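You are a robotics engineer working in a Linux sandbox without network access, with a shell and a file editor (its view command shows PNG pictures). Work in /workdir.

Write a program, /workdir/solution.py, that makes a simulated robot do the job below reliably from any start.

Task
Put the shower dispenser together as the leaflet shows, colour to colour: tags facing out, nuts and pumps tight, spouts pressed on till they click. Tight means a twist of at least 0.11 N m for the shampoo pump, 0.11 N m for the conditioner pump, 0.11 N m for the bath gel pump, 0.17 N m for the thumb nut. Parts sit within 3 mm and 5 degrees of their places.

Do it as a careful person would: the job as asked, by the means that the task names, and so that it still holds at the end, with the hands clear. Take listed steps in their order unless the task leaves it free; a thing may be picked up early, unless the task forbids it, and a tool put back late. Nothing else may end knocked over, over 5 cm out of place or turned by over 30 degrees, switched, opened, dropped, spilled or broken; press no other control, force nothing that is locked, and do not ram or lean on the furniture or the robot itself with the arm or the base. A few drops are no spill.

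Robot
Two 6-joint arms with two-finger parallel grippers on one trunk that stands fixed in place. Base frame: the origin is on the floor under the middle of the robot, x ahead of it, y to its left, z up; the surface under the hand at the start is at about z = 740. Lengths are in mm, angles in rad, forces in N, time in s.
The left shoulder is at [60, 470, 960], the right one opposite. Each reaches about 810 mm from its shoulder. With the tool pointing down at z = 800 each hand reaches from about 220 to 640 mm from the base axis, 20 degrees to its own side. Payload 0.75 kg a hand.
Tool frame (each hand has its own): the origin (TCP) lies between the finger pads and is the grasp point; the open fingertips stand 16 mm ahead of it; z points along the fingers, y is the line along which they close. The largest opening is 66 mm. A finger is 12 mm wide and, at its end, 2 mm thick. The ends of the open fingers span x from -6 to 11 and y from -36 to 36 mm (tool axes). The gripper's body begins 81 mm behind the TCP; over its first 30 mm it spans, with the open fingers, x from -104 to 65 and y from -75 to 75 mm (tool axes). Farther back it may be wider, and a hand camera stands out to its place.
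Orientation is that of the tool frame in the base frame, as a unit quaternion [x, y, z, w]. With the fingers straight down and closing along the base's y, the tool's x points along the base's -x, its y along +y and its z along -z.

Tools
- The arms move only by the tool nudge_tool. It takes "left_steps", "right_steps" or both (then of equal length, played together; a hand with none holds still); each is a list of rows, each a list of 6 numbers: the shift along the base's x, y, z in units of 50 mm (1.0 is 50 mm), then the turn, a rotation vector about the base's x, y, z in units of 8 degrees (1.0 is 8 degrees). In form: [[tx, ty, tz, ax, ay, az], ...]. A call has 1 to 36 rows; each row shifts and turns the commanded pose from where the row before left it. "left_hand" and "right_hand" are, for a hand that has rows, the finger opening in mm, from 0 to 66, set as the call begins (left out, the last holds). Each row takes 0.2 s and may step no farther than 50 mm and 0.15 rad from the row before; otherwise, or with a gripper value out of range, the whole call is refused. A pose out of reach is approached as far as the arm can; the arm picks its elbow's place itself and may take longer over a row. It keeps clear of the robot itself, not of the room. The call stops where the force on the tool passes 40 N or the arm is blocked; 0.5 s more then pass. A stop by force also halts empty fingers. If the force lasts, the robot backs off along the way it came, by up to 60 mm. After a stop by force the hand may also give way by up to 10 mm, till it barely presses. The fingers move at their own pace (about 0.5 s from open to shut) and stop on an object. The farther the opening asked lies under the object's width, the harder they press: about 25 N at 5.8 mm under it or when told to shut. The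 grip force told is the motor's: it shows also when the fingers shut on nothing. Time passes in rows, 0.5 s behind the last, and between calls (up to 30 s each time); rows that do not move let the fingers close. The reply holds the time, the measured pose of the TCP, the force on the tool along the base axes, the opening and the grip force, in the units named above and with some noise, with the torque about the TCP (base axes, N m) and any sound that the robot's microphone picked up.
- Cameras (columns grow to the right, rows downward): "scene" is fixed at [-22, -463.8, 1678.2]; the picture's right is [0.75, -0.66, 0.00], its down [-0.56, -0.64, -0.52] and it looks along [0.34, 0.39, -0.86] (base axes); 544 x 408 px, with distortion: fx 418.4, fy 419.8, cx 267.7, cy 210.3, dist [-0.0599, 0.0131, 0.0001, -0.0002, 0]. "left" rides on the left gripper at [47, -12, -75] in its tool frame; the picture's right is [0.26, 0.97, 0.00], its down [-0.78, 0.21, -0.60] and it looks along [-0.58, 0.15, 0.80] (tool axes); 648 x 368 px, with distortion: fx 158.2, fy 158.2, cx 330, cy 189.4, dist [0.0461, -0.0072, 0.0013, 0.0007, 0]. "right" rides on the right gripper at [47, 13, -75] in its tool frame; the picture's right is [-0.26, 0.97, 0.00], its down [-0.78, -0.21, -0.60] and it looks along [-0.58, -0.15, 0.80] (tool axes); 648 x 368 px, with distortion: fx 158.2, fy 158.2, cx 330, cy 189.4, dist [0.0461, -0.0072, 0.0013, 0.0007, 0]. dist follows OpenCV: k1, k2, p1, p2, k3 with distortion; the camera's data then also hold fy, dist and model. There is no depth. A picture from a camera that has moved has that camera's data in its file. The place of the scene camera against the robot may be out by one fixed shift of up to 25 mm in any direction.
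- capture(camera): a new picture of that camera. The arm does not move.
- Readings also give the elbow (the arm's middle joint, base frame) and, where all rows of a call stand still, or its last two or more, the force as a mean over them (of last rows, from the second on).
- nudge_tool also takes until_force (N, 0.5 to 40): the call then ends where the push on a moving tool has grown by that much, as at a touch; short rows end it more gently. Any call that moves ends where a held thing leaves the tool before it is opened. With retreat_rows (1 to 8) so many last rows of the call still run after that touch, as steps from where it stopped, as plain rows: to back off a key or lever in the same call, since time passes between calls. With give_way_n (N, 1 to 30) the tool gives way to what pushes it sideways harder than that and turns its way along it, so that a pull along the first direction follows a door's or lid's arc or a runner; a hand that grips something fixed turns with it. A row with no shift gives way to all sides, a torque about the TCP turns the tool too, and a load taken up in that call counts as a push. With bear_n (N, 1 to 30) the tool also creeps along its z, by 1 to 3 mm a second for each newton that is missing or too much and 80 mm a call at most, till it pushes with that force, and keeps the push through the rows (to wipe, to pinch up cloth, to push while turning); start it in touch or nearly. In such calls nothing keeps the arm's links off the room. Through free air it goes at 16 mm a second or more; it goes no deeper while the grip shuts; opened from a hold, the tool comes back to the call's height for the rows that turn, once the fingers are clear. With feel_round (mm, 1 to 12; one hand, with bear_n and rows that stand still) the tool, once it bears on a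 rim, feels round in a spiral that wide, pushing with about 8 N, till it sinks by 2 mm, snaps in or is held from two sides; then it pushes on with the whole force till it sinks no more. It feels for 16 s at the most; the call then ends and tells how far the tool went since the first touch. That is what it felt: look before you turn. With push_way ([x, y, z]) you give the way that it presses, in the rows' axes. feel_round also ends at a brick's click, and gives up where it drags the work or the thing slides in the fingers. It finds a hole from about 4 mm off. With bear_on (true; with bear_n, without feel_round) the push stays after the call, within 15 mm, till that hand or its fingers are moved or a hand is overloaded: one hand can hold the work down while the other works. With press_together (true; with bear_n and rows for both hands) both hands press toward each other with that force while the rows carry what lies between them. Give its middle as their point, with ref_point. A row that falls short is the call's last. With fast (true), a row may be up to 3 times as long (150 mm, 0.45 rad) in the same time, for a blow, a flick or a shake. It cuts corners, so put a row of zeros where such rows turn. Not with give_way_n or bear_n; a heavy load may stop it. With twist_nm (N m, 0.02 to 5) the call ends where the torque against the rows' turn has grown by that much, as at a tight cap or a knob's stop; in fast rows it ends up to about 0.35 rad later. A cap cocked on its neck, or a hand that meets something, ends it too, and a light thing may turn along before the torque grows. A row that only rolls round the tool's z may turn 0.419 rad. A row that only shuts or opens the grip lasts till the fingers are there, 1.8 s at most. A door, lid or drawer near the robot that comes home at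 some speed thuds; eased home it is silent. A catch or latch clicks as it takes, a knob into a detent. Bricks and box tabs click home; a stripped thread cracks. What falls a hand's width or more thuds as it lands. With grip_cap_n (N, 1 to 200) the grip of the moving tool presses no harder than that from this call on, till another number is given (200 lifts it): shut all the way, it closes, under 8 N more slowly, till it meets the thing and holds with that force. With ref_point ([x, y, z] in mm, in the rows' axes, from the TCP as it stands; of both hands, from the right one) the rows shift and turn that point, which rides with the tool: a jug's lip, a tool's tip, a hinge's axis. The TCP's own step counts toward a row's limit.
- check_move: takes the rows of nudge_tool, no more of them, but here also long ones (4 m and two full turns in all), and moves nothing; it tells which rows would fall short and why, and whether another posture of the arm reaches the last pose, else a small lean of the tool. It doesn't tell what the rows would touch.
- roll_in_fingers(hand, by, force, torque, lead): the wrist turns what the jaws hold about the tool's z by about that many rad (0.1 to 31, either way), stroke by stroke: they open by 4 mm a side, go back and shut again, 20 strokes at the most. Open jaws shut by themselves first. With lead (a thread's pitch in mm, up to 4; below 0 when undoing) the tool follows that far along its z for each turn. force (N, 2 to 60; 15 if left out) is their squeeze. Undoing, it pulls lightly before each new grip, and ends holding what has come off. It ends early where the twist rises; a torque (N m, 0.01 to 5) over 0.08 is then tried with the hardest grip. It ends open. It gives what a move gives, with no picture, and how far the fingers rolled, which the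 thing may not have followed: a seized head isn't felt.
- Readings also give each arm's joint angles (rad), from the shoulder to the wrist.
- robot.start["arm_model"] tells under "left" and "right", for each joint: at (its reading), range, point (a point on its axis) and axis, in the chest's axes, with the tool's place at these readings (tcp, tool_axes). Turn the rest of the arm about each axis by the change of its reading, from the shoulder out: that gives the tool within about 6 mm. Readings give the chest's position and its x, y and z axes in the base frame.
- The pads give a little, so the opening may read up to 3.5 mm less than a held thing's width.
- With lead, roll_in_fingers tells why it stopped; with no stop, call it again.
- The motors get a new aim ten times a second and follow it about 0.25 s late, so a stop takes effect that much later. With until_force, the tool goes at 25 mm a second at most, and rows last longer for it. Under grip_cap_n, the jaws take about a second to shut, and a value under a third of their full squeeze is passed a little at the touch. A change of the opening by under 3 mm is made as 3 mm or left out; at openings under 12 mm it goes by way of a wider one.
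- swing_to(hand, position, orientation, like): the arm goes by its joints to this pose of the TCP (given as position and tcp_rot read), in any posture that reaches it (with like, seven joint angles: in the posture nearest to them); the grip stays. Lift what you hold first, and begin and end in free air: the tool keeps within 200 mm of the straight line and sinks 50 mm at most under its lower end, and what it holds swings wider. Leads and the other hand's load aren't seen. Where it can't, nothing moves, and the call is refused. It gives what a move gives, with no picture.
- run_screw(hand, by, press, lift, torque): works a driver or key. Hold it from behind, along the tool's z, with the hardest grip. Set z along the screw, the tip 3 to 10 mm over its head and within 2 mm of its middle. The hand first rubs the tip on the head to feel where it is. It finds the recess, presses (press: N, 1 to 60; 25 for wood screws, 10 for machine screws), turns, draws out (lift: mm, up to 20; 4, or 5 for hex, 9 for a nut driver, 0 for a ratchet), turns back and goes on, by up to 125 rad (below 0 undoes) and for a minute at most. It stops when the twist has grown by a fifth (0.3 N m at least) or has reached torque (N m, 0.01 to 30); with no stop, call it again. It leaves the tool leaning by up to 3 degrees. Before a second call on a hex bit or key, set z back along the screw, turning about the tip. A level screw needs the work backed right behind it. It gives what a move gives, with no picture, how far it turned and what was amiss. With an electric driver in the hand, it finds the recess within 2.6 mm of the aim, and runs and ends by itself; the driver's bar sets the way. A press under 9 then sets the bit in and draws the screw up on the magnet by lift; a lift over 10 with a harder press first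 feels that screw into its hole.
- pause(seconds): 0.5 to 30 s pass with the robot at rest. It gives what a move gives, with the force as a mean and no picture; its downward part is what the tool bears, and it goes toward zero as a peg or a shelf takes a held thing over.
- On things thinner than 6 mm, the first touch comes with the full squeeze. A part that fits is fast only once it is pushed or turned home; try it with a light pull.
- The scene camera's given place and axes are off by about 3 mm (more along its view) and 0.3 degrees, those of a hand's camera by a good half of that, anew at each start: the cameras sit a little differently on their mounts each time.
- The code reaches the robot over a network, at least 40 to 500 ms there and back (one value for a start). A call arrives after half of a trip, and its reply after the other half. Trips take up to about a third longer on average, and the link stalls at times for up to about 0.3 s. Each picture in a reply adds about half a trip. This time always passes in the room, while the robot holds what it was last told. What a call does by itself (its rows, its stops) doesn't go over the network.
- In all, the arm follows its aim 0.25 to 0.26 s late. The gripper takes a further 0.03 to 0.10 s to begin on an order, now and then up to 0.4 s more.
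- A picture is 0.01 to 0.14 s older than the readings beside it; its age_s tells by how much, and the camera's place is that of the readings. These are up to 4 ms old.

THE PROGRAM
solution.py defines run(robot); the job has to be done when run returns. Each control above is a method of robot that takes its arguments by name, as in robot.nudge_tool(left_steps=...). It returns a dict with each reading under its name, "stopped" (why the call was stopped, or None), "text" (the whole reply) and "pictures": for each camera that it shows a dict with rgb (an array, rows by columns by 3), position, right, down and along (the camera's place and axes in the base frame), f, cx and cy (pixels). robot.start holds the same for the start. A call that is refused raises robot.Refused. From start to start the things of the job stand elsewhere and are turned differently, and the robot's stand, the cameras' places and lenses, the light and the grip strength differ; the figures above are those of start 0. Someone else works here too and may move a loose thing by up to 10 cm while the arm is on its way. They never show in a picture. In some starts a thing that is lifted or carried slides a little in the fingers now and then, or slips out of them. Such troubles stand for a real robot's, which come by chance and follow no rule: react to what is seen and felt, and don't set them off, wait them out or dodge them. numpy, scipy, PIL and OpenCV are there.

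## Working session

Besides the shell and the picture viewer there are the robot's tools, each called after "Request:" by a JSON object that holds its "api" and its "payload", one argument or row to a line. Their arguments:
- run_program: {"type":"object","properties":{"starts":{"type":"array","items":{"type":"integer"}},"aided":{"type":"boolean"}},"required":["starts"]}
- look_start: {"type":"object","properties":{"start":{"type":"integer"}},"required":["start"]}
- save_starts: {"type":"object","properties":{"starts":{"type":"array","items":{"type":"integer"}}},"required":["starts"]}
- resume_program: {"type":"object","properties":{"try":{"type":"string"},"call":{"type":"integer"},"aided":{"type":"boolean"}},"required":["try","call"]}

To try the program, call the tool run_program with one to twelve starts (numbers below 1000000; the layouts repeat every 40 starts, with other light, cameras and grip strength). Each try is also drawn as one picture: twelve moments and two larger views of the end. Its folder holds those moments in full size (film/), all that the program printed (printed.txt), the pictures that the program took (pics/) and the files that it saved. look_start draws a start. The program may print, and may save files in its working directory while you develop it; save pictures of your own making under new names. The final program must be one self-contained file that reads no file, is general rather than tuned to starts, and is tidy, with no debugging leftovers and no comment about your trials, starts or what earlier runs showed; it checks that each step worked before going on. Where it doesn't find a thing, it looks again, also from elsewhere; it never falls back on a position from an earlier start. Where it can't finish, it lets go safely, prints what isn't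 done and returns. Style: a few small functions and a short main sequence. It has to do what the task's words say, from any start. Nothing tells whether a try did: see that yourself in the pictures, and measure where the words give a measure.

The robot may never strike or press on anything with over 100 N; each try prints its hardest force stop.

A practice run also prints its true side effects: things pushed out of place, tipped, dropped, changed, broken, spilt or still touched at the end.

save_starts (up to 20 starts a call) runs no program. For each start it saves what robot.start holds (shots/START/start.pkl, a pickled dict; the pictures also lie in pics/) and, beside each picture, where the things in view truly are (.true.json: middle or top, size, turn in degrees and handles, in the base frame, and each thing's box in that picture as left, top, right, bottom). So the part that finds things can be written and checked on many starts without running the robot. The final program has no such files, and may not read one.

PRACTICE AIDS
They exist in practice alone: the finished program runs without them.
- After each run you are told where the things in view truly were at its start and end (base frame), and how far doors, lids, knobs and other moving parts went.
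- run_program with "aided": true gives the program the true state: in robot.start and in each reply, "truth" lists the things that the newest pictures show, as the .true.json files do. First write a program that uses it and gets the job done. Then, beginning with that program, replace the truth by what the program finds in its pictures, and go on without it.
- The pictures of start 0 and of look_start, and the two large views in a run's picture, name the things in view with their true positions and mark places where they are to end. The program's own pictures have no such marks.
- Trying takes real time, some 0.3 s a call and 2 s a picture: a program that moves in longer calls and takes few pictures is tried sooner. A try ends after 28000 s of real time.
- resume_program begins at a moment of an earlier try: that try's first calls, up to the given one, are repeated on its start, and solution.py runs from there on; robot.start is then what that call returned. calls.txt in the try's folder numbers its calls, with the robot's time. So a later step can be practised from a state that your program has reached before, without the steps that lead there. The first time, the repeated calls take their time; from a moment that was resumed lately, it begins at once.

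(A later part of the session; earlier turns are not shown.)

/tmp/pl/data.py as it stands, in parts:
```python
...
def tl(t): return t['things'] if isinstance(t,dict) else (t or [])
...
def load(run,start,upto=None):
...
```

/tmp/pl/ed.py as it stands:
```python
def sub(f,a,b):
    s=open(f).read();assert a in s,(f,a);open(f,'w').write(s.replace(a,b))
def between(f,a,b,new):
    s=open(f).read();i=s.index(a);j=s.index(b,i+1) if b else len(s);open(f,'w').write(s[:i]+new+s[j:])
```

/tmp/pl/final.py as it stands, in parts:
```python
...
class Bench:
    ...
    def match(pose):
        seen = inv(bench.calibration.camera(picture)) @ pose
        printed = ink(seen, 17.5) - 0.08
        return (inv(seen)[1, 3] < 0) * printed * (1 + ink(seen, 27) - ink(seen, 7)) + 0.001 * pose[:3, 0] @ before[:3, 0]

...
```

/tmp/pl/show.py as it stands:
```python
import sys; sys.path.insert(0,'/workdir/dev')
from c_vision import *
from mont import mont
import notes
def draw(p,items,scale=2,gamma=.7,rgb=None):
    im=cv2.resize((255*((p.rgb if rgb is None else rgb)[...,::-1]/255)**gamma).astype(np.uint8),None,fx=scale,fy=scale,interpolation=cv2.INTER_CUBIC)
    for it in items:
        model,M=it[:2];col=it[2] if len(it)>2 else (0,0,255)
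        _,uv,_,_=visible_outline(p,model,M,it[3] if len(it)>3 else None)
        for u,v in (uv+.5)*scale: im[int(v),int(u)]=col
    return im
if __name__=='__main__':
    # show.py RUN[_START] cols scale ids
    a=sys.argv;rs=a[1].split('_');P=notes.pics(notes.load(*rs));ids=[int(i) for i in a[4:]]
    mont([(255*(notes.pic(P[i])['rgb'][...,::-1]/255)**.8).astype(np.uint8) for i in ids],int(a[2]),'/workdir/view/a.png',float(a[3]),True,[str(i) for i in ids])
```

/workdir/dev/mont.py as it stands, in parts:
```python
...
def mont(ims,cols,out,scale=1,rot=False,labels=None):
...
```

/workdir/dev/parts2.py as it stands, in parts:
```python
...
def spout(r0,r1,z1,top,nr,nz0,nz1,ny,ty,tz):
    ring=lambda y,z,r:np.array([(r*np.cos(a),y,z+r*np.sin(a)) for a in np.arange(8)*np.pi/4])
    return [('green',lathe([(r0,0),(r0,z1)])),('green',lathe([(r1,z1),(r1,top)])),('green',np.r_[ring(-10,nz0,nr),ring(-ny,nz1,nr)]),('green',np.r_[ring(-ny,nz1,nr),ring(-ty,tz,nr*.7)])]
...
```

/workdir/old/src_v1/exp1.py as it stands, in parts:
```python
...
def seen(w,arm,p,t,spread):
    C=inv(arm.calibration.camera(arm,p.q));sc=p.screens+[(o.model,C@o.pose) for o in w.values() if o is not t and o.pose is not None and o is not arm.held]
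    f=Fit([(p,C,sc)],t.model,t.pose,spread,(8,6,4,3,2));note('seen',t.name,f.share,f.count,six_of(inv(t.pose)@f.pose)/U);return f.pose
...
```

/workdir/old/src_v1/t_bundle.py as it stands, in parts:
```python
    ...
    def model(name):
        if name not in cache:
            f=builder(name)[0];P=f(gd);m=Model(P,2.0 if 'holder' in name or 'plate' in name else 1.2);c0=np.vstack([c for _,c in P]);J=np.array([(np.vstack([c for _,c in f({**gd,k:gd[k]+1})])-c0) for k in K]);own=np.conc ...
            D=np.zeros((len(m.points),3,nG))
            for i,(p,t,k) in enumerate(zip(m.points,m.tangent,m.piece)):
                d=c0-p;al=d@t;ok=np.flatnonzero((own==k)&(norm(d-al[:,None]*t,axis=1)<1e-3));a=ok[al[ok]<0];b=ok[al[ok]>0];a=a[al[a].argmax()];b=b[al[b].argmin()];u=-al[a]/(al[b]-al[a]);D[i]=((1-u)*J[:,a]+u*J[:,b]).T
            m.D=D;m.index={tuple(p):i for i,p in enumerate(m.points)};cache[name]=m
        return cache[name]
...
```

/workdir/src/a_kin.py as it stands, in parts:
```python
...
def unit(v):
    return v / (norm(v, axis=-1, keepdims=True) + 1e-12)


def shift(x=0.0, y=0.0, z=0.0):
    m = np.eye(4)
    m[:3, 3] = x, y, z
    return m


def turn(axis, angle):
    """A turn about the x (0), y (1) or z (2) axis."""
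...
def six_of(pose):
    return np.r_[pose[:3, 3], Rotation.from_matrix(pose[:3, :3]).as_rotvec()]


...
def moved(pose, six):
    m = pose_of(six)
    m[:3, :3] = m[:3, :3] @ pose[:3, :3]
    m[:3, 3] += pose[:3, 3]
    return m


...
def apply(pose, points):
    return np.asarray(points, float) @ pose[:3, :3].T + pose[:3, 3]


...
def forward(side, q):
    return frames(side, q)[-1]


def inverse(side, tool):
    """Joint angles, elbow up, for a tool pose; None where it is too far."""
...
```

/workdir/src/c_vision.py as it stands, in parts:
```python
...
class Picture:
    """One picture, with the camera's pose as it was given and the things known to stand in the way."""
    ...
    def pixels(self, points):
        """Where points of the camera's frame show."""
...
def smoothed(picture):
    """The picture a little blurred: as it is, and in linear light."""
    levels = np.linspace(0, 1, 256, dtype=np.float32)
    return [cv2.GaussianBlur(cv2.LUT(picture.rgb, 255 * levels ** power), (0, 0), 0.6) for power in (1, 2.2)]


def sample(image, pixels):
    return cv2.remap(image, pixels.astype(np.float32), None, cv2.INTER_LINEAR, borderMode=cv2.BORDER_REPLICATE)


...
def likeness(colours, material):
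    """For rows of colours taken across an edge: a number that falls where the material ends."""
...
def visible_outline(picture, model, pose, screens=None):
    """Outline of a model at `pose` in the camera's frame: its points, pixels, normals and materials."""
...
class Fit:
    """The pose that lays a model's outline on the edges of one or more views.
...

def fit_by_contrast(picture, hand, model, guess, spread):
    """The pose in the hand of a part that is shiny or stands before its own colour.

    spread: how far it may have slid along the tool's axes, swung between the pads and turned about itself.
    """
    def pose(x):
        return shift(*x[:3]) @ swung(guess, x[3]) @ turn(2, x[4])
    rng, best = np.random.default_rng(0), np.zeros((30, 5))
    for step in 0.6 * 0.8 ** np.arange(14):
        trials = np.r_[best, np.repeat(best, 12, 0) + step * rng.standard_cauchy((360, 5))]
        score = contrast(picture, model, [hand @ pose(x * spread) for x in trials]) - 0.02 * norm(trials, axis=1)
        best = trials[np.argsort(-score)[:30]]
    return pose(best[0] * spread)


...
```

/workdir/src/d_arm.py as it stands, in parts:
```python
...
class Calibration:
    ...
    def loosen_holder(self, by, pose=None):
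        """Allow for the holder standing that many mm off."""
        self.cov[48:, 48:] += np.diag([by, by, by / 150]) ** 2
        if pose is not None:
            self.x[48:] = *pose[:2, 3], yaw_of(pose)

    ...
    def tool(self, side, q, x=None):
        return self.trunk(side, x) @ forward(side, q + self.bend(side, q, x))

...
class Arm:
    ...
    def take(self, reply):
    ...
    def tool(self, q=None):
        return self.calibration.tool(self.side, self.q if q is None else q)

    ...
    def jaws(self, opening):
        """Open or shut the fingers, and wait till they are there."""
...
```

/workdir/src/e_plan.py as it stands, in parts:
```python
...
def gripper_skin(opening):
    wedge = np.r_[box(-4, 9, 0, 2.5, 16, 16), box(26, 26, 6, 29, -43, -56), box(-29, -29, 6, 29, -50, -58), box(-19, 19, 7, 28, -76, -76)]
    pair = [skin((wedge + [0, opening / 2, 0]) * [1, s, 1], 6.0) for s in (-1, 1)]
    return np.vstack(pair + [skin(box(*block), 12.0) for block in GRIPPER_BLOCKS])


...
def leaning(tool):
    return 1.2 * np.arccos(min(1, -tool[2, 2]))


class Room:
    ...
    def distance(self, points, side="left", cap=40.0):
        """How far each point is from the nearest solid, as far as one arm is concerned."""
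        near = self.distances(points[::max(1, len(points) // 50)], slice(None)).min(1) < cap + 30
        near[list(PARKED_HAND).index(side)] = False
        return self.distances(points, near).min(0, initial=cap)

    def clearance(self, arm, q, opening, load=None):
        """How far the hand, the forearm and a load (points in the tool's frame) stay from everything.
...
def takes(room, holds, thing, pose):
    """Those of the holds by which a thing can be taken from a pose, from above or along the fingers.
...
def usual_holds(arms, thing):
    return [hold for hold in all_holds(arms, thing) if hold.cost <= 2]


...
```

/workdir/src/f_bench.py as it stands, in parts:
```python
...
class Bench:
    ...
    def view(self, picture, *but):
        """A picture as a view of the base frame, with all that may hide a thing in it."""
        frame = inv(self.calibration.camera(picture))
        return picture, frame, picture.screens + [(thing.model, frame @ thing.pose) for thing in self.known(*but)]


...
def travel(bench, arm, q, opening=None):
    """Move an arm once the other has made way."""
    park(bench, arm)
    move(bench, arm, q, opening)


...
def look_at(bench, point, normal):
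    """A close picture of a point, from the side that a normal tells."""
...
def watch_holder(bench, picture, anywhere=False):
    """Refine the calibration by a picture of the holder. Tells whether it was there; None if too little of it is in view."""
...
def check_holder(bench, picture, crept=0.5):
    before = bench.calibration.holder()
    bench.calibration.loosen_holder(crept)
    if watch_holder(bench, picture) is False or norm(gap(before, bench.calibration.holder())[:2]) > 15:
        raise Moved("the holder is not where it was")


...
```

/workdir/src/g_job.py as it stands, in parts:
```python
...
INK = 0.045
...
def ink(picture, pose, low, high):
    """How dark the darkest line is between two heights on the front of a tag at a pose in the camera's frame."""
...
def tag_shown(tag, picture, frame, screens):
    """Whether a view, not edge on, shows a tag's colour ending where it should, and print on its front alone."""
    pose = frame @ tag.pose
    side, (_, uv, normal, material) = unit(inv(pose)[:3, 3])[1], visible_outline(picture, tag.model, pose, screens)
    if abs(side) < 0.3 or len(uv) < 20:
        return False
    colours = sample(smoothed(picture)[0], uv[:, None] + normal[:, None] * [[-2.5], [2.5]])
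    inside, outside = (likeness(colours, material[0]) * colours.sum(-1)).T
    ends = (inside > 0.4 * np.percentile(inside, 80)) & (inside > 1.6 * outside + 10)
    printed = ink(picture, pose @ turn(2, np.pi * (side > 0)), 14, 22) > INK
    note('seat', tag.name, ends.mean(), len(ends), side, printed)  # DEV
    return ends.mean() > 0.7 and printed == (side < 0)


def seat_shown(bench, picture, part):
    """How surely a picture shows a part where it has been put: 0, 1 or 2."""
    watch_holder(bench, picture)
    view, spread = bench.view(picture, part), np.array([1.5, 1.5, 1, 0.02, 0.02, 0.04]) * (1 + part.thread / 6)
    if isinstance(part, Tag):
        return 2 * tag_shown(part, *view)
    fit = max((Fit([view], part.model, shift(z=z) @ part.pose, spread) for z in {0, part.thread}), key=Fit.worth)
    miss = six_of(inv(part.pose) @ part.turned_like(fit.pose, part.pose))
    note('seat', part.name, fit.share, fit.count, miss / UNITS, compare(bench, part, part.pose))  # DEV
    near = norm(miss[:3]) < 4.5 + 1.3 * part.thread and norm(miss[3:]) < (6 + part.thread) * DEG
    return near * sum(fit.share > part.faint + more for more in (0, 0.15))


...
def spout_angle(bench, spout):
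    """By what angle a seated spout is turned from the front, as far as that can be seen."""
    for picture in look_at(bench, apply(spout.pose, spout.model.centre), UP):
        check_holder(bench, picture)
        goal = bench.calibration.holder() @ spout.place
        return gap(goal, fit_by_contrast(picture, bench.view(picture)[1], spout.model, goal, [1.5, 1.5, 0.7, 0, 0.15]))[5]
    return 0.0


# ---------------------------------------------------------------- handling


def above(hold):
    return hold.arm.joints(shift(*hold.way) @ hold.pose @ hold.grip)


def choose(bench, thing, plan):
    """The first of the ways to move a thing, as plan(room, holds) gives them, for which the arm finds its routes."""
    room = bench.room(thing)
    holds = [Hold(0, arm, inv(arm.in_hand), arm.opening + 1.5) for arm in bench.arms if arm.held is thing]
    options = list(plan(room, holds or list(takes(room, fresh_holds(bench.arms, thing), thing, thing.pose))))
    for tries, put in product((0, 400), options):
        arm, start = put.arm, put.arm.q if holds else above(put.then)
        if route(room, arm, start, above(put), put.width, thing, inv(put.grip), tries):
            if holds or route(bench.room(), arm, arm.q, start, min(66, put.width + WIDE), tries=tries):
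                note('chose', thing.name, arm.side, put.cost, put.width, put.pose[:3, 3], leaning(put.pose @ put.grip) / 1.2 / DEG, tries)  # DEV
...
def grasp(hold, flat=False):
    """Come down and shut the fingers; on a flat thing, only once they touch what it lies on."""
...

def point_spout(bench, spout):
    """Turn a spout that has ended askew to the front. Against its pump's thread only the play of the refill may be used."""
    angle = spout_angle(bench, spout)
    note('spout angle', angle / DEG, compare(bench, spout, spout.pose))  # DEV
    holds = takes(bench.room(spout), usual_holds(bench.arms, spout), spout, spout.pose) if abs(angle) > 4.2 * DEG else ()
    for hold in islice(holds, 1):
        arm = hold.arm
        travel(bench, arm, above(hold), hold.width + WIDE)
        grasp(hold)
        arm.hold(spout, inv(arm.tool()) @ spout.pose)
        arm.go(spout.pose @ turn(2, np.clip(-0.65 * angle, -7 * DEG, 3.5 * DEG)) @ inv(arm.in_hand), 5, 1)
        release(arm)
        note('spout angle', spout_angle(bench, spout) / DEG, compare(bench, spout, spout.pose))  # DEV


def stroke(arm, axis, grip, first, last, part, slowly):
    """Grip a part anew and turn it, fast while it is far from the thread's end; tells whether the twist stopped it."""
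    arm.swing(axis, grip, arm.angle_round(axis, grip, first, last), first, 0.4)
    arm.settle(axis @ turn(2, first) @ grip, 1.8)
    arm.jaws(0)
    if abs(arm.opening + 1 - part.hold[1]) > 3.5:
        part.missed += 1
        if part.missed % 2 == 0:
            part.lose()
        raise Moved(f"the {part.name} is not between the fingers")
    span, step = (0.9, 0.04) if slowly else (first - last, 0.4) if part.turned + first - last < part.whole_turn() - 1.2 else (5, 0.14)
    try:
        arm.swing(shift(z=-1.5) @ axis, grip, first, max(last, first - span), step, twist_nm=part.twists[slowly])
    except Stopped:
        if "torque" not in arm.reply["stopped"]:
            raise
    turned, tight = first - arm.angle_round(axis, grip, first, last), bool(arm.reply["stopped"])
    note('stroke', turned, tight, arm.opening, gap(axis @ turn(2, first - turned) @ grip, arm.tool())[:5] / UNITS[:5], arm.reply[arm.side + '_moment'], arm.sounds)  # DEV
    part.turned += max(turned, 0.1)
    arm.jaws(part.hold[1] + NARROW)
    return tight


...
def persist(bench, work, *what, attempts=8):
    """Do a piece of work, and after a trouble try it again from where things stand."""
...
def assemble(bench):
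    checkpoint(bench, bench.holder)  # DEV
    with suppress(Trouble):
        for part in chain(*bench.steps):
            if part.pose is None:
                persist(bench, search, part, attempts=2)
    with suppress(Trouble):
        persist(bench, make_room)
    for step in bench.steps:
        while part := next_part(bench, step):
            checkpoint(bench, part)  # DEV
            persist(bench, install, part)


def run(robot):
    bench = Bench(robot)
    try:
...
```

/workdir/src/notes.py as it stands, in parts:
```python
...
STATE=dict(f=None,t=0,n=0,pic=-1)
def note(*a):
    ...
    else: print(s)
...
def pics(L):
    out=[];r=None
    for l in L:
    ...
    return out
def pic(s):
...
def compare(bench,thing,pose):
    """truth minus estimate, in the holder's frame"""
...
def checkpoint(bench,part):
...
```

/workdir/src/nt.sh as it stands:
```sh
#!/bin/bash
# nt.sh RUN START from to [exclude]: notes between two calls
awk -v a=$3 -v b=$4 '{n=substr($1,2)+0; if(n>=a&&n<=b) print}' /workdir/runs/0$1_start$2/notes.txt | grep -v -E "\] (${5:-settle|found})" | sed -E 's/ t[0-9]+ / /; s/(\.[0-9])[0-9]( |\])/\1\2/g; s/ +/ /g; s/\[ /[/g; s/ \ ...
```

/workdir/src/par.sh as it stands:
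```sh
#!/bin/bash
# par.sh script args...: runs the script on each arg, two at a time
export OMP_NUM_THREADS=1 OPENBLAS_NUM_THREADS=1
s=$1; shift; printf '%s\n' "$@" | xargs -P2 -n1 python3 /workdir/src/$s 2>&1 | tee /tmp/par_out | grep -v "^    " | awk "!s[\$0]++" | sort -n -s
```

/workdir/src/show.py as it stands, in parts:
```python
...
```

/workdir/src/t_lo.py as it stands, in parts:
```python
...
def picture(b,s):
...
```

```bash
cd /workdir/src; cat > t_tl.py <<'E'
# how far the tags lean, from the pictures that show the spouts' angle
from t_lo import *
from show import draw,mont
from data import tl
import re
notes.STATE['f']=open('/tmp/x.txt','w');D=[]
for a in sys.argv[1:]:
    run,s=a.split('_');d=f'/workdir/runs/0{run}_start{s}';P=notes.pics(notes.load(run,s))
    cks=sorted((int(f.split('_')[-1][:-4]),f) for f in glob.glob(d+'/?k_*.pkl'))
    for line in open(d+'/notes.txt'):
        m=re.match(r'\[(\d+) t\d+ p(\d+)\] (spout angle|seat .* pump)',line)
        if not m: continue
        b,H=pickle.load(open(next((f for n,f in cks if n>=int(m[1])),cks[-1][1]),'rb'));notes.STATE['H']=H;S=P[int(m[2])];p=picture(b,S)
        b.calibration.loosen_holder(3);watch_holder(b,p)
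        for t in b.steps[0]:
            if t.done:
                v=b.view(p,t);D.append((f'{a}_{m[2]}',t.name,S,v[1]@t.pose,v[2],compare(b,t,t.pose),m[3][:4]))
    pickle.dump(D,open(f'/workdir/dev/lean_{a}.pkl','wb'))
E
time ./par.sh t_tl.py 45_102 53_125 54_138 54_198 54_139 54_131 54_132 54_133 54_134 54_140; cat > t_tl2.py <<'E'
from t_lo import *
from show import draw,mont
T={n:Tag(n,None,c) for c,n in PRODUCT.items()};out=[];names=[]
for f in sorted(glob.glob('/workdir/dev/lean_*.pkl')):
  rows={}
  for key,name,S,pose,screens,tr,kind in pickle.load(open(f,'rb')):
    p=Picture(notes.pic(S));eye=unit(inv(pose)[:3,3]);t=T[name[:-4]]
    fit=Fit([(p,pose,screens)],t.model,np.eye(4),[.7,.3,.1,.1,.001,.01],(4,3,2),shift(z=9))
    if fit.shown<20: continue
    true=tr.split()[-1] if tr else '?'
    rows.setdefault(name[:4],[]).append(f"{six_of(fit.pose)[3]/DEG:.0f}/{true}({eye[1]:.1f},{fit.share:.1f})".replace('0.','.'))
    if true in '456':
        u,w=(p.pixels(apply(pose,t.model.centre))*4).astype(int);out.append(np.pad(draw(p,[(t.model,pose,(255,0,0),screens)],4),((300,300),(300,300),(0,0)))[w+200:w+400,u+175:u+425]);names.append(key)
  for k,r in rows.items(): print(f[-10:-4],k,*r)
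mont(out,7,'/workdir/view/a.png',1,True,names)
E
python3 t_tl2.py
```

```text
45_102 sham -2/0(-.2,.8) -2/0(-.1,.8)
45_102 cond -0/0(-.2,.9) -0/0(-.2,.8)
45_102 bath 6/6(-.2,.6) 1/6(-.2,.5)
53_125 cond -3/6(-.0,.1) -3/6(-.2,.2) -6/6(-.1,.5) -1/6(-.2,.2) -4/6(-.2,.2) 6/6(-.2,.6)
53_125 bath 0/0(-.1,.8) 0/0(-.1,.7) -1/0(-.2,.7) -1/0(-.2,.8)
54_131 cond 0/0(-.1,.9) 0/0(-.1,.8) 5/0(-.0,.5) -1/0(.1,.8) -1/0(-.2,.8) -1/0(-.2,.8) -1/0(-.2,.9) -0/0(-.2,.9)
54_131 bath 0/0(-.1,.8) 0/0(-.1,.7) 1/0(-.0,.7) -0/0(.1,.9) -0/0(-.1,.8) 0/0(-.1,.6) -0/0(-.2,.9) -0/0(-.2,.9)
54_131 sham -0/0(-.1,.9) -0/0(-.0,.9) -1/0(-.2,1.0) -1/0(-.2,.9) -1/0(-.2,.9) -1/0(-.1,.8)
54_132 sham 5/0(.1,.6) 2/0(-.0,.8) 1/0(.0,.9)
54_132 bath 1/0(.1,.6)
54_132 cond 0/0(-.0,.8)
54_133 sham -0/0(.2,.8) 1/0(.1,.5) 2/0(.1,.6) 0/0(.2,.8)
54_133 bath 0/0(.2,.9) -0/0(.2,.8) 1/0(.2,.8) -1/0(.2,.3)
54_133 cond 1/0(.2,.8) 1/0(.2,.5) -0/0(.2,.8)
54_134 sham 2/0(-.1,.7) 0/0(-.0,.8) 0/0(-.1,.9) 0/0(-.1,.7) 0/0(-.2,.8)
54_134 cond -0/0(-.1,.4) 3/0(-.0,.7) -1/0(.1,.5) -1/0(-.1,.7) -1/0(-.2,.7) -1/0(-.2,.7)
54_134 bath -1/0(-.0,.4) 0/0(.1,.5) 0/0(-.1,.7) -0/0(-.1,.6) -1/0(-.2,.7)
54_138 sham -0/0(-.0,.9) -0/0(-.2,.9) -0/0(-.2,.8) -0/0(-.2,.8)
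54_138 cond -6/6(-.0,.1) 7/6(.0,.5) 5/6(-.2,.2) 2/6(-.2,.2) 7/6(-.2,.6)
54_138 bath 1/0(.0,.6) -2/0(-.0,.7) -0/0(-.2,.8) -1/0(-.2,.8) -1/0(-.2,.8)
54_139 sham 2/0(.1,.5) 0/0(-.1,.9) -1/0(-.1,.5) -0/0(-.1,.4) -1/0(-.1,.6)
54_139 cond 1/0(.1,.6) 1/0(-.0,.6) -0/0(-.1,.5) -0/0(-.1,.5) -1/0(-.1,.3) -1/0(-.1,.6)
54_139 bath -3/0(.1,.4) -1/0(-.0,.5) -1/0(-.1,.6) -1/0(-.1,.6) -1/0(-.1,.6) -1/0(-.1,.5)
54_140 sham 1/0(.0,.8) 1/0(-.1,.3) 1/0(.0,.9) 1/0(.2,1.0) 3/0(.1,.6) 4/0(.3,1.0)
54_140 cond -1/0(.0,.8) 0/0(-.1,.5) -0/0(.0,1.0) -0/0(.2,.9) 1/0(.1,.6)
54_140 bath 2/0(.0,.9) 2/0(-.1,1.0) 3/0(.2,.9) -1/0(.1,.3)
54_198 sham 6/6(.0,.7) -0/6(-.0,.3) 1/0(.2,.6) -2/0(-.3,1.0) -2/0(-.1,.8) -2/0(-.1,.6) -2/0(-.2,.9)
54_198 cond 0/0(.0,1.0) -1/0(-.0,.9) -0/0(.2,.5) -1/0(-.3,1.0) -1/0(-.1,.6) -1/0(-.1,.9) -1/0(-.2,.7)
54_198 bath 1/0(-.0,1.0) -8/0(.2,.5) 0/0(-.3,1.0) 0/0(-.1,.7) 1/0(-.1,.9) -0/0(-.1,.6)
real	0m44.737s
user	1m17.989s
sys	0m7.403s
```

View /workdir/view/a.png

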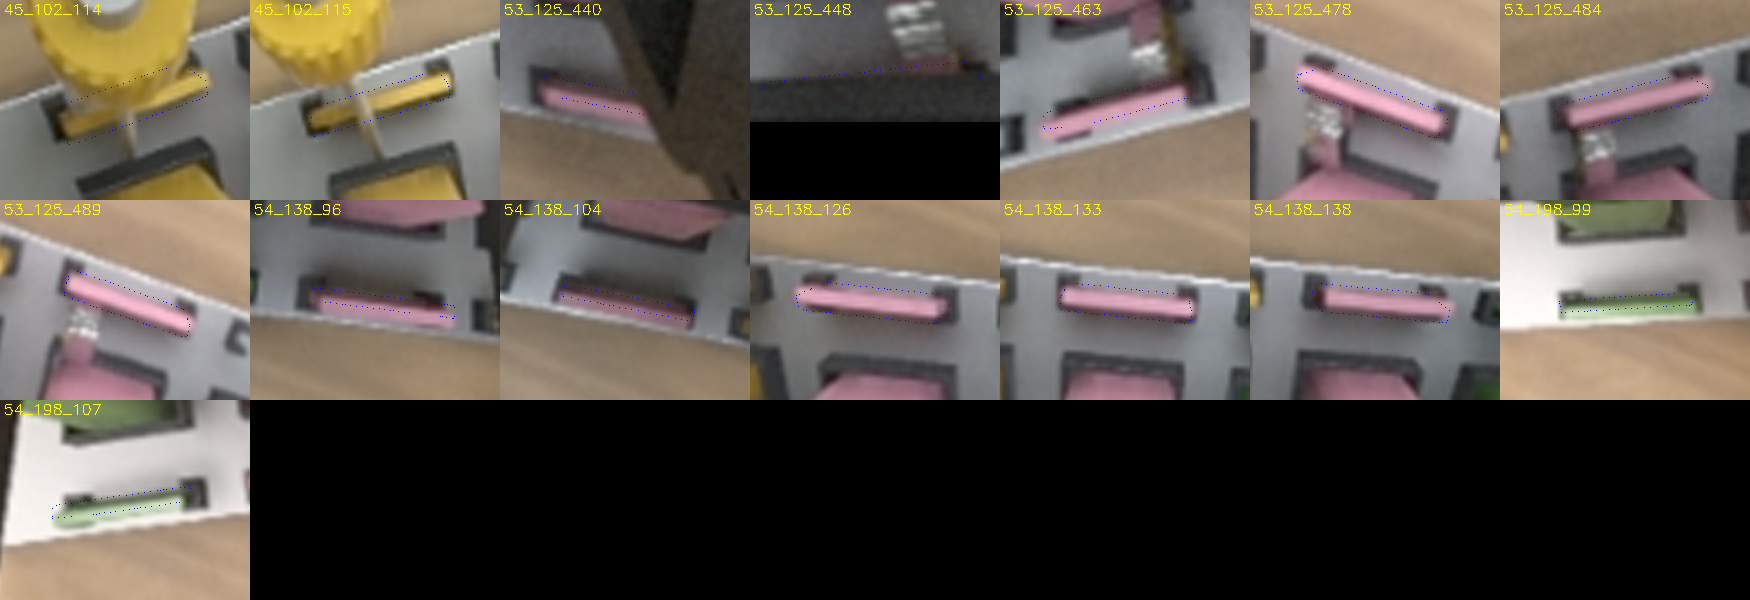

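```bash
cd /workdir/src; cat > t_tl2.py <<'E'
from t_lo import *
T={n:Tag(n,None,c) for c,n in PRODUCT.items()}
def across(picture,model,pose,screens,d):
    _,uv,normal,material=visible_outline(picture,model,pose,screens)
    if len(uv)<20: return np.zeros((2,1))
    colours=sample(smoothed(picture)[0],uv[:,None]+normal[:,None]*[[-d],[d]])
    return (likeness(colours,material[0])*colours.sum(-1)).T
for f in sorted(glob.glob('/workdir/dev/lean_*.pkl')):
  rows={}
  for key,name,S,pose,screens,tr,kind in pickle.load(open(f,'rb')):
    p=Picture(notes.pic(S));eye=unit(inv(pose)[:3,3]);t=T[name[:-4]]
    A=np.arange(-9,10);sc=[-np.diff(across(p,t.model,pose@shift(z=7)@turn(0,a*DEG)@shift(z=-7),screens,1.2),axis=0).mean() for a in A]
    if min(sc)==0: continue
    true=tr.split()[-1] if tr else '?'
    rows.setdefault(name[:4],[]).append(f"{A[np.argmax(sc)]}"+('' if true=='0' else '/'+true))
  print(f[-10:-4],*(k+' '+' '.join(r)+' |' for k,r in rows.items()))
E
python3 t_tl2.py
```

```text
45_102 sham -1 -2 | cond 0 -1 | bath 4/6 5/6 |
53_125 cond 8/6 -5/6 7/6 6/6 4/6 6/6 | bath -1 -1 -1 -2 |
54_131 cond 0 -1 -1 1 -2 -2 -1 -2 | bath 0 -1 0 1 -1 -1 0 0 | sham -1 -1 -1 -2 -2 -2 |
54_132 sham 4 0 3 | bath 1 -9 | cond 0 |
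54_133 bath 0 -1 1 -1 | sham 0 -3 0 | cond 1 3 -1 |
54_134 sham 0 1 -1 -1 0 | cond -1 -1 1 -3 -1 -1 | bath 0 1 -1 -1 -1 |
54_138 sham -1 -1 -1 -1 | cond 6/6 7/6 5/6 5/6 4/6 | bath 1 -1 -1 -1 -1 |
54_139 sham 1 0 -3 -2 -2 | cond 1 0 -2 -3 -3 -2 | bath 0 -2 -2 -2 -2 -2 |
54_140 sham 3 1 3 2 4 | cond -3 -1 1 2 -9 | bath 4 1 4 5 |
54_198 sham 8/6 9/6 0 -4 -3 -2 -3 | cond 1 -2 -1 -3 -2 -3 -3 | bath 3 3 1 -2 0 0 |
```

```bash
cd /workdir/src; python3 sm.py 045 | grep -E "^#(102|106)"; cat > t_tl3.py <<'E'
from t_lo import *
notes.STATE['f']=open('/tmp/x.txt','w')
for d in sorted(glob.glob('/workdir/runs/05[04]_start*')+glob.glob('/workdir/runs/046_start*')):
    f=max(glob.glob(d+'/ck_*.pkl'),key=lambda f:int(f.split('_')[-1][:-4]));b,H=pickle.load(open(f,'rb'))
    for t in chain(*b.steps): t.seat=t.place
    o=[]
    for t in b.steps[0]:
        room=b.room(t);h=next(takes(room,usual_holds(b.arms,t),t,t.pose),None)
        o.append('none' if h is None else f'{h.arm.side[0]} {h.cost:.0f} w{h.width} l{leaning(h.pose@h.grip)/1.2/DEG:.0f}')
    print(d[-3:],(b.calibration.x[48:]/[1,1,DEG]).round(),o)
E
python3 t_tl3.py
```

```text
#102/22 t2374 n1233 stirs 17 4 missing stag(0,0,0;-180,0) btag(-1,-2,0;0,6)
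#106/26 t604 n370 stirs 1 11 missing ctag(0,1,0;0,6) btag(0,1,0;0,6) H(-15,11;6)
110 [ 443.   50. -117.] ['l 4 w50 l56', 'l 4 w50 l56', 'r 3 w50 l40']
111 [468. 107.  15.] ['r 3 w50 l48', 'none', 'none']
112 [382. -77. 170.] ['l 3 w50 l48', 'l 3 w50 l48', 'l 3 w50 l48']
113 [416. 112. -94.] ['l 3 w50 l48', 'l 3 w50 l40', 'r 3 w50 l40']
114 [ 428. -114. -166.] ['l 3 w50 l40', 'l 4 w50 l40', 'r 3 w50 l40']
115 [409. -55. 131.] ['none', 'none', 'l 3 w50 l40']
116 [394. -16. -91.] ['r 3 w50 l48', 'l 3 w50 l48', 'r 3 w50 l48']
117 [416.  16. -92.] ['l 3 w50 l48', 'r 3 w50 l40', 'r 3 w50 l40']
118 [ 383.   31. -103.] ['l 3 w50 l48', 'r 3 w50 l48', 'r 3 w50 l48']
142 [330. 105. -90.] ['none', 'none', 'none']
147 [399. -55. -26.] ['none', 'r 4 w50 l56', 'none']Traceback (most recent call last):
  File "/workdir/src/t_tl3.py", line 4, in <module>
    f=max(glob.glob(d+'/ck_*.pkl'),key=lambda f:int(f.split('_')[-1][:-4]));b,H=pickle.load(open(f,'rb'))
ValueError: max() iterable argument is empty
```

```bash
cd /workdir/src; cat > e.py <<'E'
from ed import *
sub('c_vision.py','def fit_by_contrast','''def colour_across(picture, model, pose, screens, reach):
    """How strong the colour of a part is that many pixels inside its outline, and outside."""
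    _, uv, normal, _ = visible_outline(picture, model, pose, screens)
    if len(uv) < 20:
        return np.zeros((2, 1))
    colours = sample(smoothed(picture)[0], uv[:, None] + normal[:, None] * [[-reach], [reach]])
    return (likeness(colours, model.material[0]) * colours.sum(-1)).T


def fit_by_contrast''')
between('g_job.py','    side, (_, uv, normal, material) =','def seat_shown','''    side, (inside, outside) = unit(inv(pose)[:3, 3])[1], colour_across(picture, tag.model, pose, screens, 2.5)
    ends = (inside > 0.4 * np.percentile(inside, 80)) & (inside > 1.6 * outside + 10)
    printed = ink(picture, pose @ turn(2, np.pi * (side > 0)), 14, 22) > INK
    note('seat', tag.name, ends.mean(), len(ends), side, printed)  # DEV
    return abs(side) > 0.3 and ends.mean() > 0.7 and printed == (side < 0)


''')
sub('g_job.py','''    return 0.0


# ---''','''    return 0.0


def tipped(degrees):
    return shift(z=7) @ turn(0, degrees * DEG) @ shift(z=-7)


def tag_lean(bench, tag):
    """By how many degrees a seated tag leans forward, as far as that can be seen."""
    for picture in look_at(bench, apply(tag.pose, (0, -10, 33)), UP):
        check_holder(bench, picture)
        _, frame, screens = bench.view(picture, tag)
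        steps = {lean: np.subtract(*colour_across(picture, tag.model, frame @ tag.pose @ tipped(lean), screens, 1.2)) for lean in range(-8, 9)}
        note('lean', tag.name, inv(frame @ tag.pose)[:3, 3], np.array([s.mean() for s in steps.values()]).round(), compare(bench, tag, tag.pose))  # DEV
        return max(sorted(steps, key=abs), key=lambda lean: steps[lean].mean())
    return 0


# ---''')
between('g_job.py','def point_spout','def stroke','''def adjust(bench, part, change):
    """Take hold of a seated part again, if a hand can, and move it a little in its own frame."""
    for hold in islice(takes(bench.room(part), usual_holds(bench.arms, part), part, part.pose), 1):
        arm = hold.arm
        travel(bench, arm, above(hold), hold.width + WIDE)
        grasp(hold)
        arm.go(part.pose @ change @ inv(part.pose) @ arm.tool(), 5, 1)
        arm.jaws(hold.width + NARROW)
        arm.go(shift(*hold.way) @ arm.tool(), 15)


def point_spout(bench, spout):
    """Turn a spout that has ended askew to the front. Against its pump's thread only the play of the refill may be used."""
    angle = spout_angle(bench, spout)
    note('spout angle', angle / DEG, compare(bench, spout, spout.pose))  # DEV
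    if abs(angle) > 4.2 * DEG:
        adjust(bench, spout, turn(2, np.clip(-0.65 * angle, -7 * DEG, 3.5 * DEG)))
        note('spout angle', spout_angle(bench, spout) / DEG, compare(bench, spout, spout.pose))  # DEV


def right_tag(bench, tag):
    """Stand a tag upright again if the work has shaken it into leaning in its clip."""
    for _ in range(3):
        lean = tag_lean(bench, tag)
        if abs(lean) < 4:
            return
        adjust(bench, tag, tipped(-4 * np.sign(lean)))


''')
sub('g_job.py','''            persist(bench, install, part)
''','''            persist(bench, install, part)
    for tag in bench.steps[0]:
        checkpoint(bench, tag)  # DEV
        persist(bench, right_tag, tag)
''')
E
python3 e.py; X="settle|learn|edges|pull|found|sink"; ./nt.sh 54 136 120 150 "$X"; echo; ./nt.sh 54 198 50 76 "$X"; echo; ./nt.sh 54 139 800 822 "$X"; echo; ./nt.sh 54 131 70 100 "$X"; cat exp.py hook4.py
```

```text
[121 p34] raked 0.7 [-0.0 0.5 10.3 0.2 0.2 0.0]
[125 p35] in hand bath gel tag [-0.0 -0.0 -0.0 0.0 0.0 -0.2]
[125 p35] passed 0.2 TRUE [-0.7 1.2 -1.7] yaw -0 tilt 1
[127 p35] placed TRUE [-0.2 1.2 0.] yaw 0 tilt 0
[134 p39] seat bath gel tag 0.6 43 0.4 False
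[134 p39] TROUBLE the bath gel tag does not sit right
[144 p43] locate bath gel tag 0.9 59 [-4.1 1.9 -0.6 0.0 -0.1 0.4] TRUE [0.3 5.5 0.8] yaw -1 tilt 0
[144 p43] ink -1 0.27
[144 p43] chose bath gel tag left 3.5 5 [399.8 105.9 748.] 40.0 0
[146 p44] locate bath gel tag 0.7 58 [2.1 -2.1 1.1 0.1 0.8 -0.9] TRUE [-1. 2.5 -0.3] yaw -0 tilt 0

[53 p24] edge 235.00
[53 p24] ===== holder real 175
[53 p24] remoteness 6.7 8.09
[53 p24] early shampoo pump False
[53 p24] chose shampoo pump right 4.7 33 [471.2 -455. 762.5] 3.0 0
[56 p25] locate shampoo pump 0.7 158 [1.5 -0.6 0.6 0.2 -1.0 -0.1] TRUE [-0.6 -1. -3.2] yaw 93 tilt 87
[60 p25] grasp 33 31.9 27.4 [0.7 -0.5 0.8 0.1 0.4 0.2]
[62 p26] in hand shampoo pump [1.1 -0.1 -0.0 0.0 -0.1 -0.2]
[65 p26] set down [-1.0 0.3 0.8 -0.0 0.2 0.1]
[67 p26] early shampoo spout True
[69 p27] locate shampoo spout 0.9 48 [0.3 1.5 -0.1 0.0 0. 1.8] TRUE [1. 1.2 -1.4] yaw -2 tilt 0
[69 p27] blocked shampoo spout by holder
[69 p27] drag holder right [-0.2 -20. 27.1] [-15.0 25.4 0. 0. 0. -1.4]
[70 p27] STOPPED stopped in row 12 (right hand): the arm was blocked
[70 p27] TROUBLE the right arm was stopped: stopped in row 12 (right hand): the arm was blocked
[72 p27] remoteness 6.7 5.09
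[72 p27] drag holder right [-0.2 -20. 27.1] [-15.0 25.4 0. 0. 0. -1.4]
[74 p28] holder unseen 0.1 84 697
[74 p28] TROUBLE the holder is not where it was

[802 p131] in hand conditioner spout [-0.1 0.0 0.2 0.0 1.4 -0.3]
[802 p131] passed 0.8 TRUE [-0.5 0. 1.3] yaw -2 tilt 1
[802 p131] yaw -0.2 TRUE [-0.5 0. 1.3] yaw -2 tilt 1
[803 p131] press 9 [-1.6 0.0 1. 0.0 0.1 -0.0] [-0.3, 0.7, 12.7] 
[804 p131] press 13 [-1.0 -0.2 0.9 0.0 0.2 -0.1] [-5.9, 5.4, 13.1] 
[805 p131] press 17 [-2.1 0.6 -1.8 0.0 0.7 -0.0] [3.4, -3.7, 18.1] snap
[808 p131] placed TRUE [-0.7 -0.6 0.] yaw -1 tilt 0
[810 p132] spout angle -0.7 TRUE [-0.7 -0.6 0.] yaw -1 tilt 0
[810 p132] ===== bath gel spout real 1508
[810 p132] chose bath gel spout right 5.7 24 [453.2 54.3 898.] 40.0 0
[813 p133] locate bath gel spout 0.8 89 [0.9 1.4 0.5 -0.0 -0.0 -2.9] TRUE [1.6 -1.6 -1.] yaw -0 tilt 0
[816 p133] grasp 24 23.0 33.3 [0.8 0.6 -1.0 -0.6 0.1 -0.4]
[818 p134] in hand bath gel spout [-0.0 0.2 2.9 5.5 1.5 -6.7]
[818 p134] TROUBLE the right arm finds no clear way
[819 p134] chose bath gel spout right 6.6 24.5 [260. 13.0 746.5] 38.4 0
[822 p134] set down [-0.8 1.4 -1.9 0.8 -0.2 0.0]

[74 p27] sight holder 0.9 728 [413.5 46.1 741.1 -0.0 0.1 -88.3]
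[74 p27] chose shampoo pump right 19.7 4 [398.7 -420. 762.5] 45.2 0
[77 p28] locate shampoo pump 0.9 184 [-3.5 -3.2 0.9 -2.3 2.1 -0.6] TRUE [1.1 3.8 -3.1] yaw 90 tilt 83
[84 p28] grasp 4 0.0 23.9 [-0.5 -1.2 0.8 0.2 -0.5 0.0]
[84 p28] TROUBLE the fingers did not shut as they should
[86 p28] remoteness 0.0 3.39
[86 p28] early thumb nut True
[86 p28] chose thumb nut left 15.8 24 [470. 525. 746.5] 24.0 0
[89 p29] locate thumb nut 0.8 69 [3.1 1.0 0.1 -0.0 0.0 -0.] TRUE [2.3 -2.7 -0.2] yaw -31 tilt 0
[92 p29] grasp 24 0.0 25.9 [2.7 1.7 1.2 -0.6 0.6 -0.1]
[92 p29] TROUBLE the fingers did not shut as they should
[94 p29] remoteness 0.0 3.39
[94 p29] early thumb nut True
[94 p29] chose thumb nut left 14.9 24 [470. 525. 746.5] 24.0 0
[96 p30] locate thumb nut 1.0 72 [-4.3 -19.5 0.3 -0.0 0.0 14.3] TRUE [2.8 -2.4 -0.6] yaw -42 tilt 0
[98 p31] locate thumb nut 0.9 62 [0.2 1.0 0.1 -0.0 0.0 -0.] TRUE [3.9 -2.7 -0.7] yaw -27 tilt 0
[98 p31] blocked thumb nut by holder
[98 p31] drag holder left [-71.0 -20. 26.2] [-48.6 4.3 0. 0. 0. 9.4]
import g_job,pickle,os,notes,json
from g_job import *
def run(robot):
    cfg=json.load(open('/workdir/src/cfg.json'))
    if cfg.get('hook'): __import__(cfg['hook'])
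    if robot.start['time']>1:
        bench,H=pickle.load(open(cfg['ck'],'rb'));bench.robot=robot;notes.STATE['n']=int(cfg['ck'].split('_')[-1][:-4])
        if H is not None: notes.STATE['H']=H
        for a in bench.arms: a.robot=robot
        g_job.Bench=lambda robot:bench;g_job.get_bearings=lambda bench:None
    g_job.run(robot)
# stop after the steps named in cfg
import g_job,json
cfg=json.load(open('/workdir/src/cfg.json'));old=g_job.assemble
def hook(bench):
    bench.steps=bench.steps[:cfg['steps']];old(bench)
g_job.assemble=hook
```

```bash
cd /workdir/src; ./nt.sh 54 136 126 144 "settle"; python3 - <<'E'
import notes,numpy as np
from data import tl
L=notes.load(54,198)
for l in L[67:75]:
    r=l['r'];print(l['n'],l['name'],len(l['kw'].get('right_steps',[])),r.get('right_position'),r.get('right_tcp_rot'),r.get('right_wrist_force'),[(t['centre'],t['yaw']) for t in tl(r.get('truth')) if 'holder' in t['name']])
E
python3 show.py 54_136 2 1.3 36 37 38 39
```

```text
[127 p35] placed TRUE [-0.2 1.2 0.] yaw 0 tilt 0
[128 p36] learn 0.9 499 before [-0.0 -0.1 -0.2 -0.0 0.0 0.0] holder [467.4 162.0 -108.9] chi 0
[130 p37] learn 0.8 430 before [0.4 0.1 0.6 -0.1 0.1 0.0] holder [467.5 162.1 -108.9] chi 1
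[132 p38] learn 0.8 389 before [-0.0 -0.5 0.5 -0.1 0.0 0.0] holder [467.5 162.1 -108.9] chi 1
[134 p39] learn 0.8 799 before [-0.0 -1.6 -0.9 -0.2 -0.0 0.0] holder [468.0 161.7 -108.9] chi 4
[134 p39] seat bath gel tag 0.6 43 0.4 False
[134 p39] TROUBLE the bath gel tag does not sit right
[142 p42] found bath gel tag [0.1 0.8] [400.2 105.9 747.8 0.3 0.0 -108.0]
[144 p43] locate bath gel tag 0.9 59 [-4.1 1.9 -0.6 0.0 -0.1 0.4] TRUE [0.3 5.5 0.8] yaw -1 tilt 0
[144 p43] ink -1 0.27
[144 p43] chose bath gel tag left 3.5 5 [399.8 105.9 748.] 40.0 0
67 nudge_tool 5 [478.7, -456.0, 819.3] [0.043, 0.999, 0.02, 0.013] [-0.3, -0.6, -4.6] [([424.0, -6.0, 809.0], -92.0)]
68 nudge_tool 19 [482.2, -4.0, 813.7] [0.519, 0.817, 0.249, 0.042] [0.1, -0.1, 2.3] [([424.0, -6.0, 809.0], -92.0)]
69 capture 0 None None None [([424.0, -6.0, 809.0], -92.0)]
70 nudge_tool 36 [450.8, -2.1, 836.5] [0.287, 0.941, 0.173, 0.051] [13.5, 11.9, -5.7] [([405.0, -19.0, 810.0], -66.0)]
71 nudge_tool 2 [448.9, -2.7, 833.8] [0.286, 0.941, 0.172, 0.049] [2.4, 1.1, -0.6] [([406.0, -18.0, 809.0], -66.0)]
72 nudge_tool 7 [444.9, -4.3, 867.0] [0.284, 0.943, 0.166, 0.045] [0.8, 0.0, -3.5] [([406.0, -18.0, 809.0], -66.0)]
73 nudge_tool 18 [400.4, -7.7, 918.7] [-0.672, 0.735, 0.072, 0.048] [-0.5, -1.6, 0.0] [([406.0, -18.0, 809.0], -66.0)]
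74 capture 0 None None None [([406.0, -18.0, 809.0], -66.0)]
```

View /workdir/view/a.png

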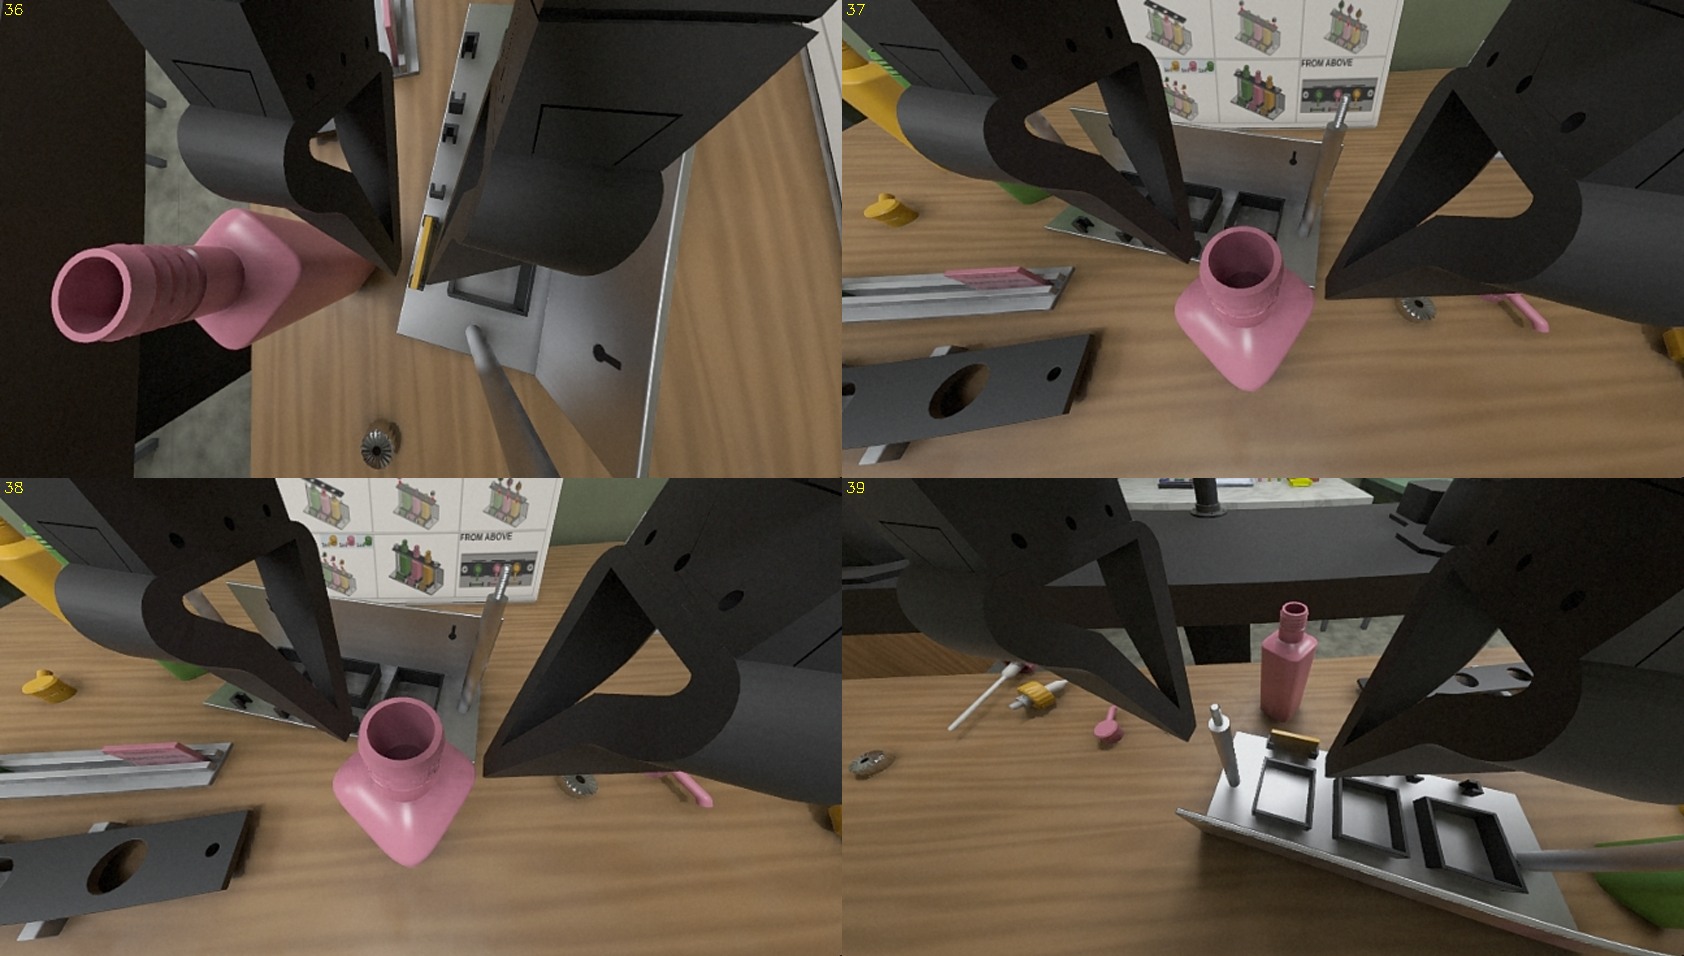

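```bash
cd /workdir/src; cat > t.py <<'E'
from t_lo import *
b,H=pickle.load(open('/workdir/runs/054_start198/tk_70.pkl','rb'));L=notes.load(54,198);a=b.arms[1];a.take(L[68]['r']);room=b.room()
print(a.tool()[:3,3],a.opening,L[70]['kw'].get('right_hand'),room.clearance(a,a.q,a.opening))
T=forward('right',a.q)
for r in L[70]['kw']['right_steps'][:20]:
    T=moved(T,np.array(r)*[50,50,50,8*DEG,8*DEG,8*DEG]);q=inverse('right',T);h=gripper_skin(20);d=room.distance(apply(a.tool(q),h),'right')
    print(a.tool(q)[:3,3].round(),q,round(room.clearance(a,q,20),1),h[d.argmin()].round())
E
python3 t.py
```

```text
[477.45   2.4  813.4 ] 65.8 20.0 21.62592778542819
[481.   9. 850.] [0.83 0.77 1.18 0.02 0.63 1.92] 18.1 [ -2. -12.  16.]
[480.   9. 853.] [0.84 0.77 1.18 0.02 0.64 1.89] 30.0 [ -4. -12.  16.]
[479.  10. 857.] [0.84 0.76 1.17 0.02 0.65 1.87] 30.0 [ -4. -12.  16.]
[478.  10. 861.] [0.84 0.76 1.17 0.02 0.66 1.84] 30.0 [ -4. -12.  16.]
[477.  10. 864.] [0.84 0.75 1.17 0.02 0.67 1.81] 30.0 [ -4. -12.  16.]
[476.  11. 868.] [0.84 0.75 1.16 0.02 0.69 1.78] 30.0 [ -4. -12.  16.]
[471.  12. 883.] [0.85 0.73 1.15 0.03 0.73 1.68] 30.0 [ -4. -12.  16.]
[466.  13. 897.] [0.86 0.7  1.13 0.03 0.78 1.57] 30.0 [-26. -39. -64.]
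[460.  13. 912.] [0.86 0.68 1.12 0.04 0.83 1.46] 30.0 [-26. -39. -64.]
[454.  13. 927.] [0.87 0.66 1.1  0.04 0.88 1.35] 30.0 [-26. -39. -64.]
[447.  13. 941.] [0.87 0.64 1.09 0.05 0.92 1.23] 30.0 [-26. -39. -64.]
[440.  12. 956.] [0.88 0.62 1.08 0.06 0.97 1.12] 30.0 [-26. -39. -64.]
[433.  11. 971.] [0.89 0.59 1.06 0.07 1.02 1.01] 30.0 [-26. -39. -64.]
[425.   9. 985.] [0.89 0.57 1.05 0.07 1.06 0.9 ] 30.0 [-26. -39. -64.]
[ 418.    7. 1000.] [0.9  0.55 1.04 0.08 1.11 0.79] 30.0 [-26. -39. -64.]
[ 409.    4. 1014.] [0.9  0.53 1.02 0.09 1.15 0.68] 30.0 [-26. -39. -64.]
[ 401.    1. 1028.] [0.91 0.5  1.01 0.1  1.2  0.56] 30.0 [-26. -39. -64.]
[ 392.   -2. 1043.] [0.92 0.48 1.   0.1  1.24 0.45] 30.0 [-26. -39. -64.]
[ 383.   -6. 1057.] [0.92 0.46 0.99 0.11 1.29 0.34] 30.0 [-26. -39. -64.]
[ 373.  -10. 1071.] [0.93 0.43 0.98 0.12 1.33 0.22] 30.0 [-26. -39. -64.]
```

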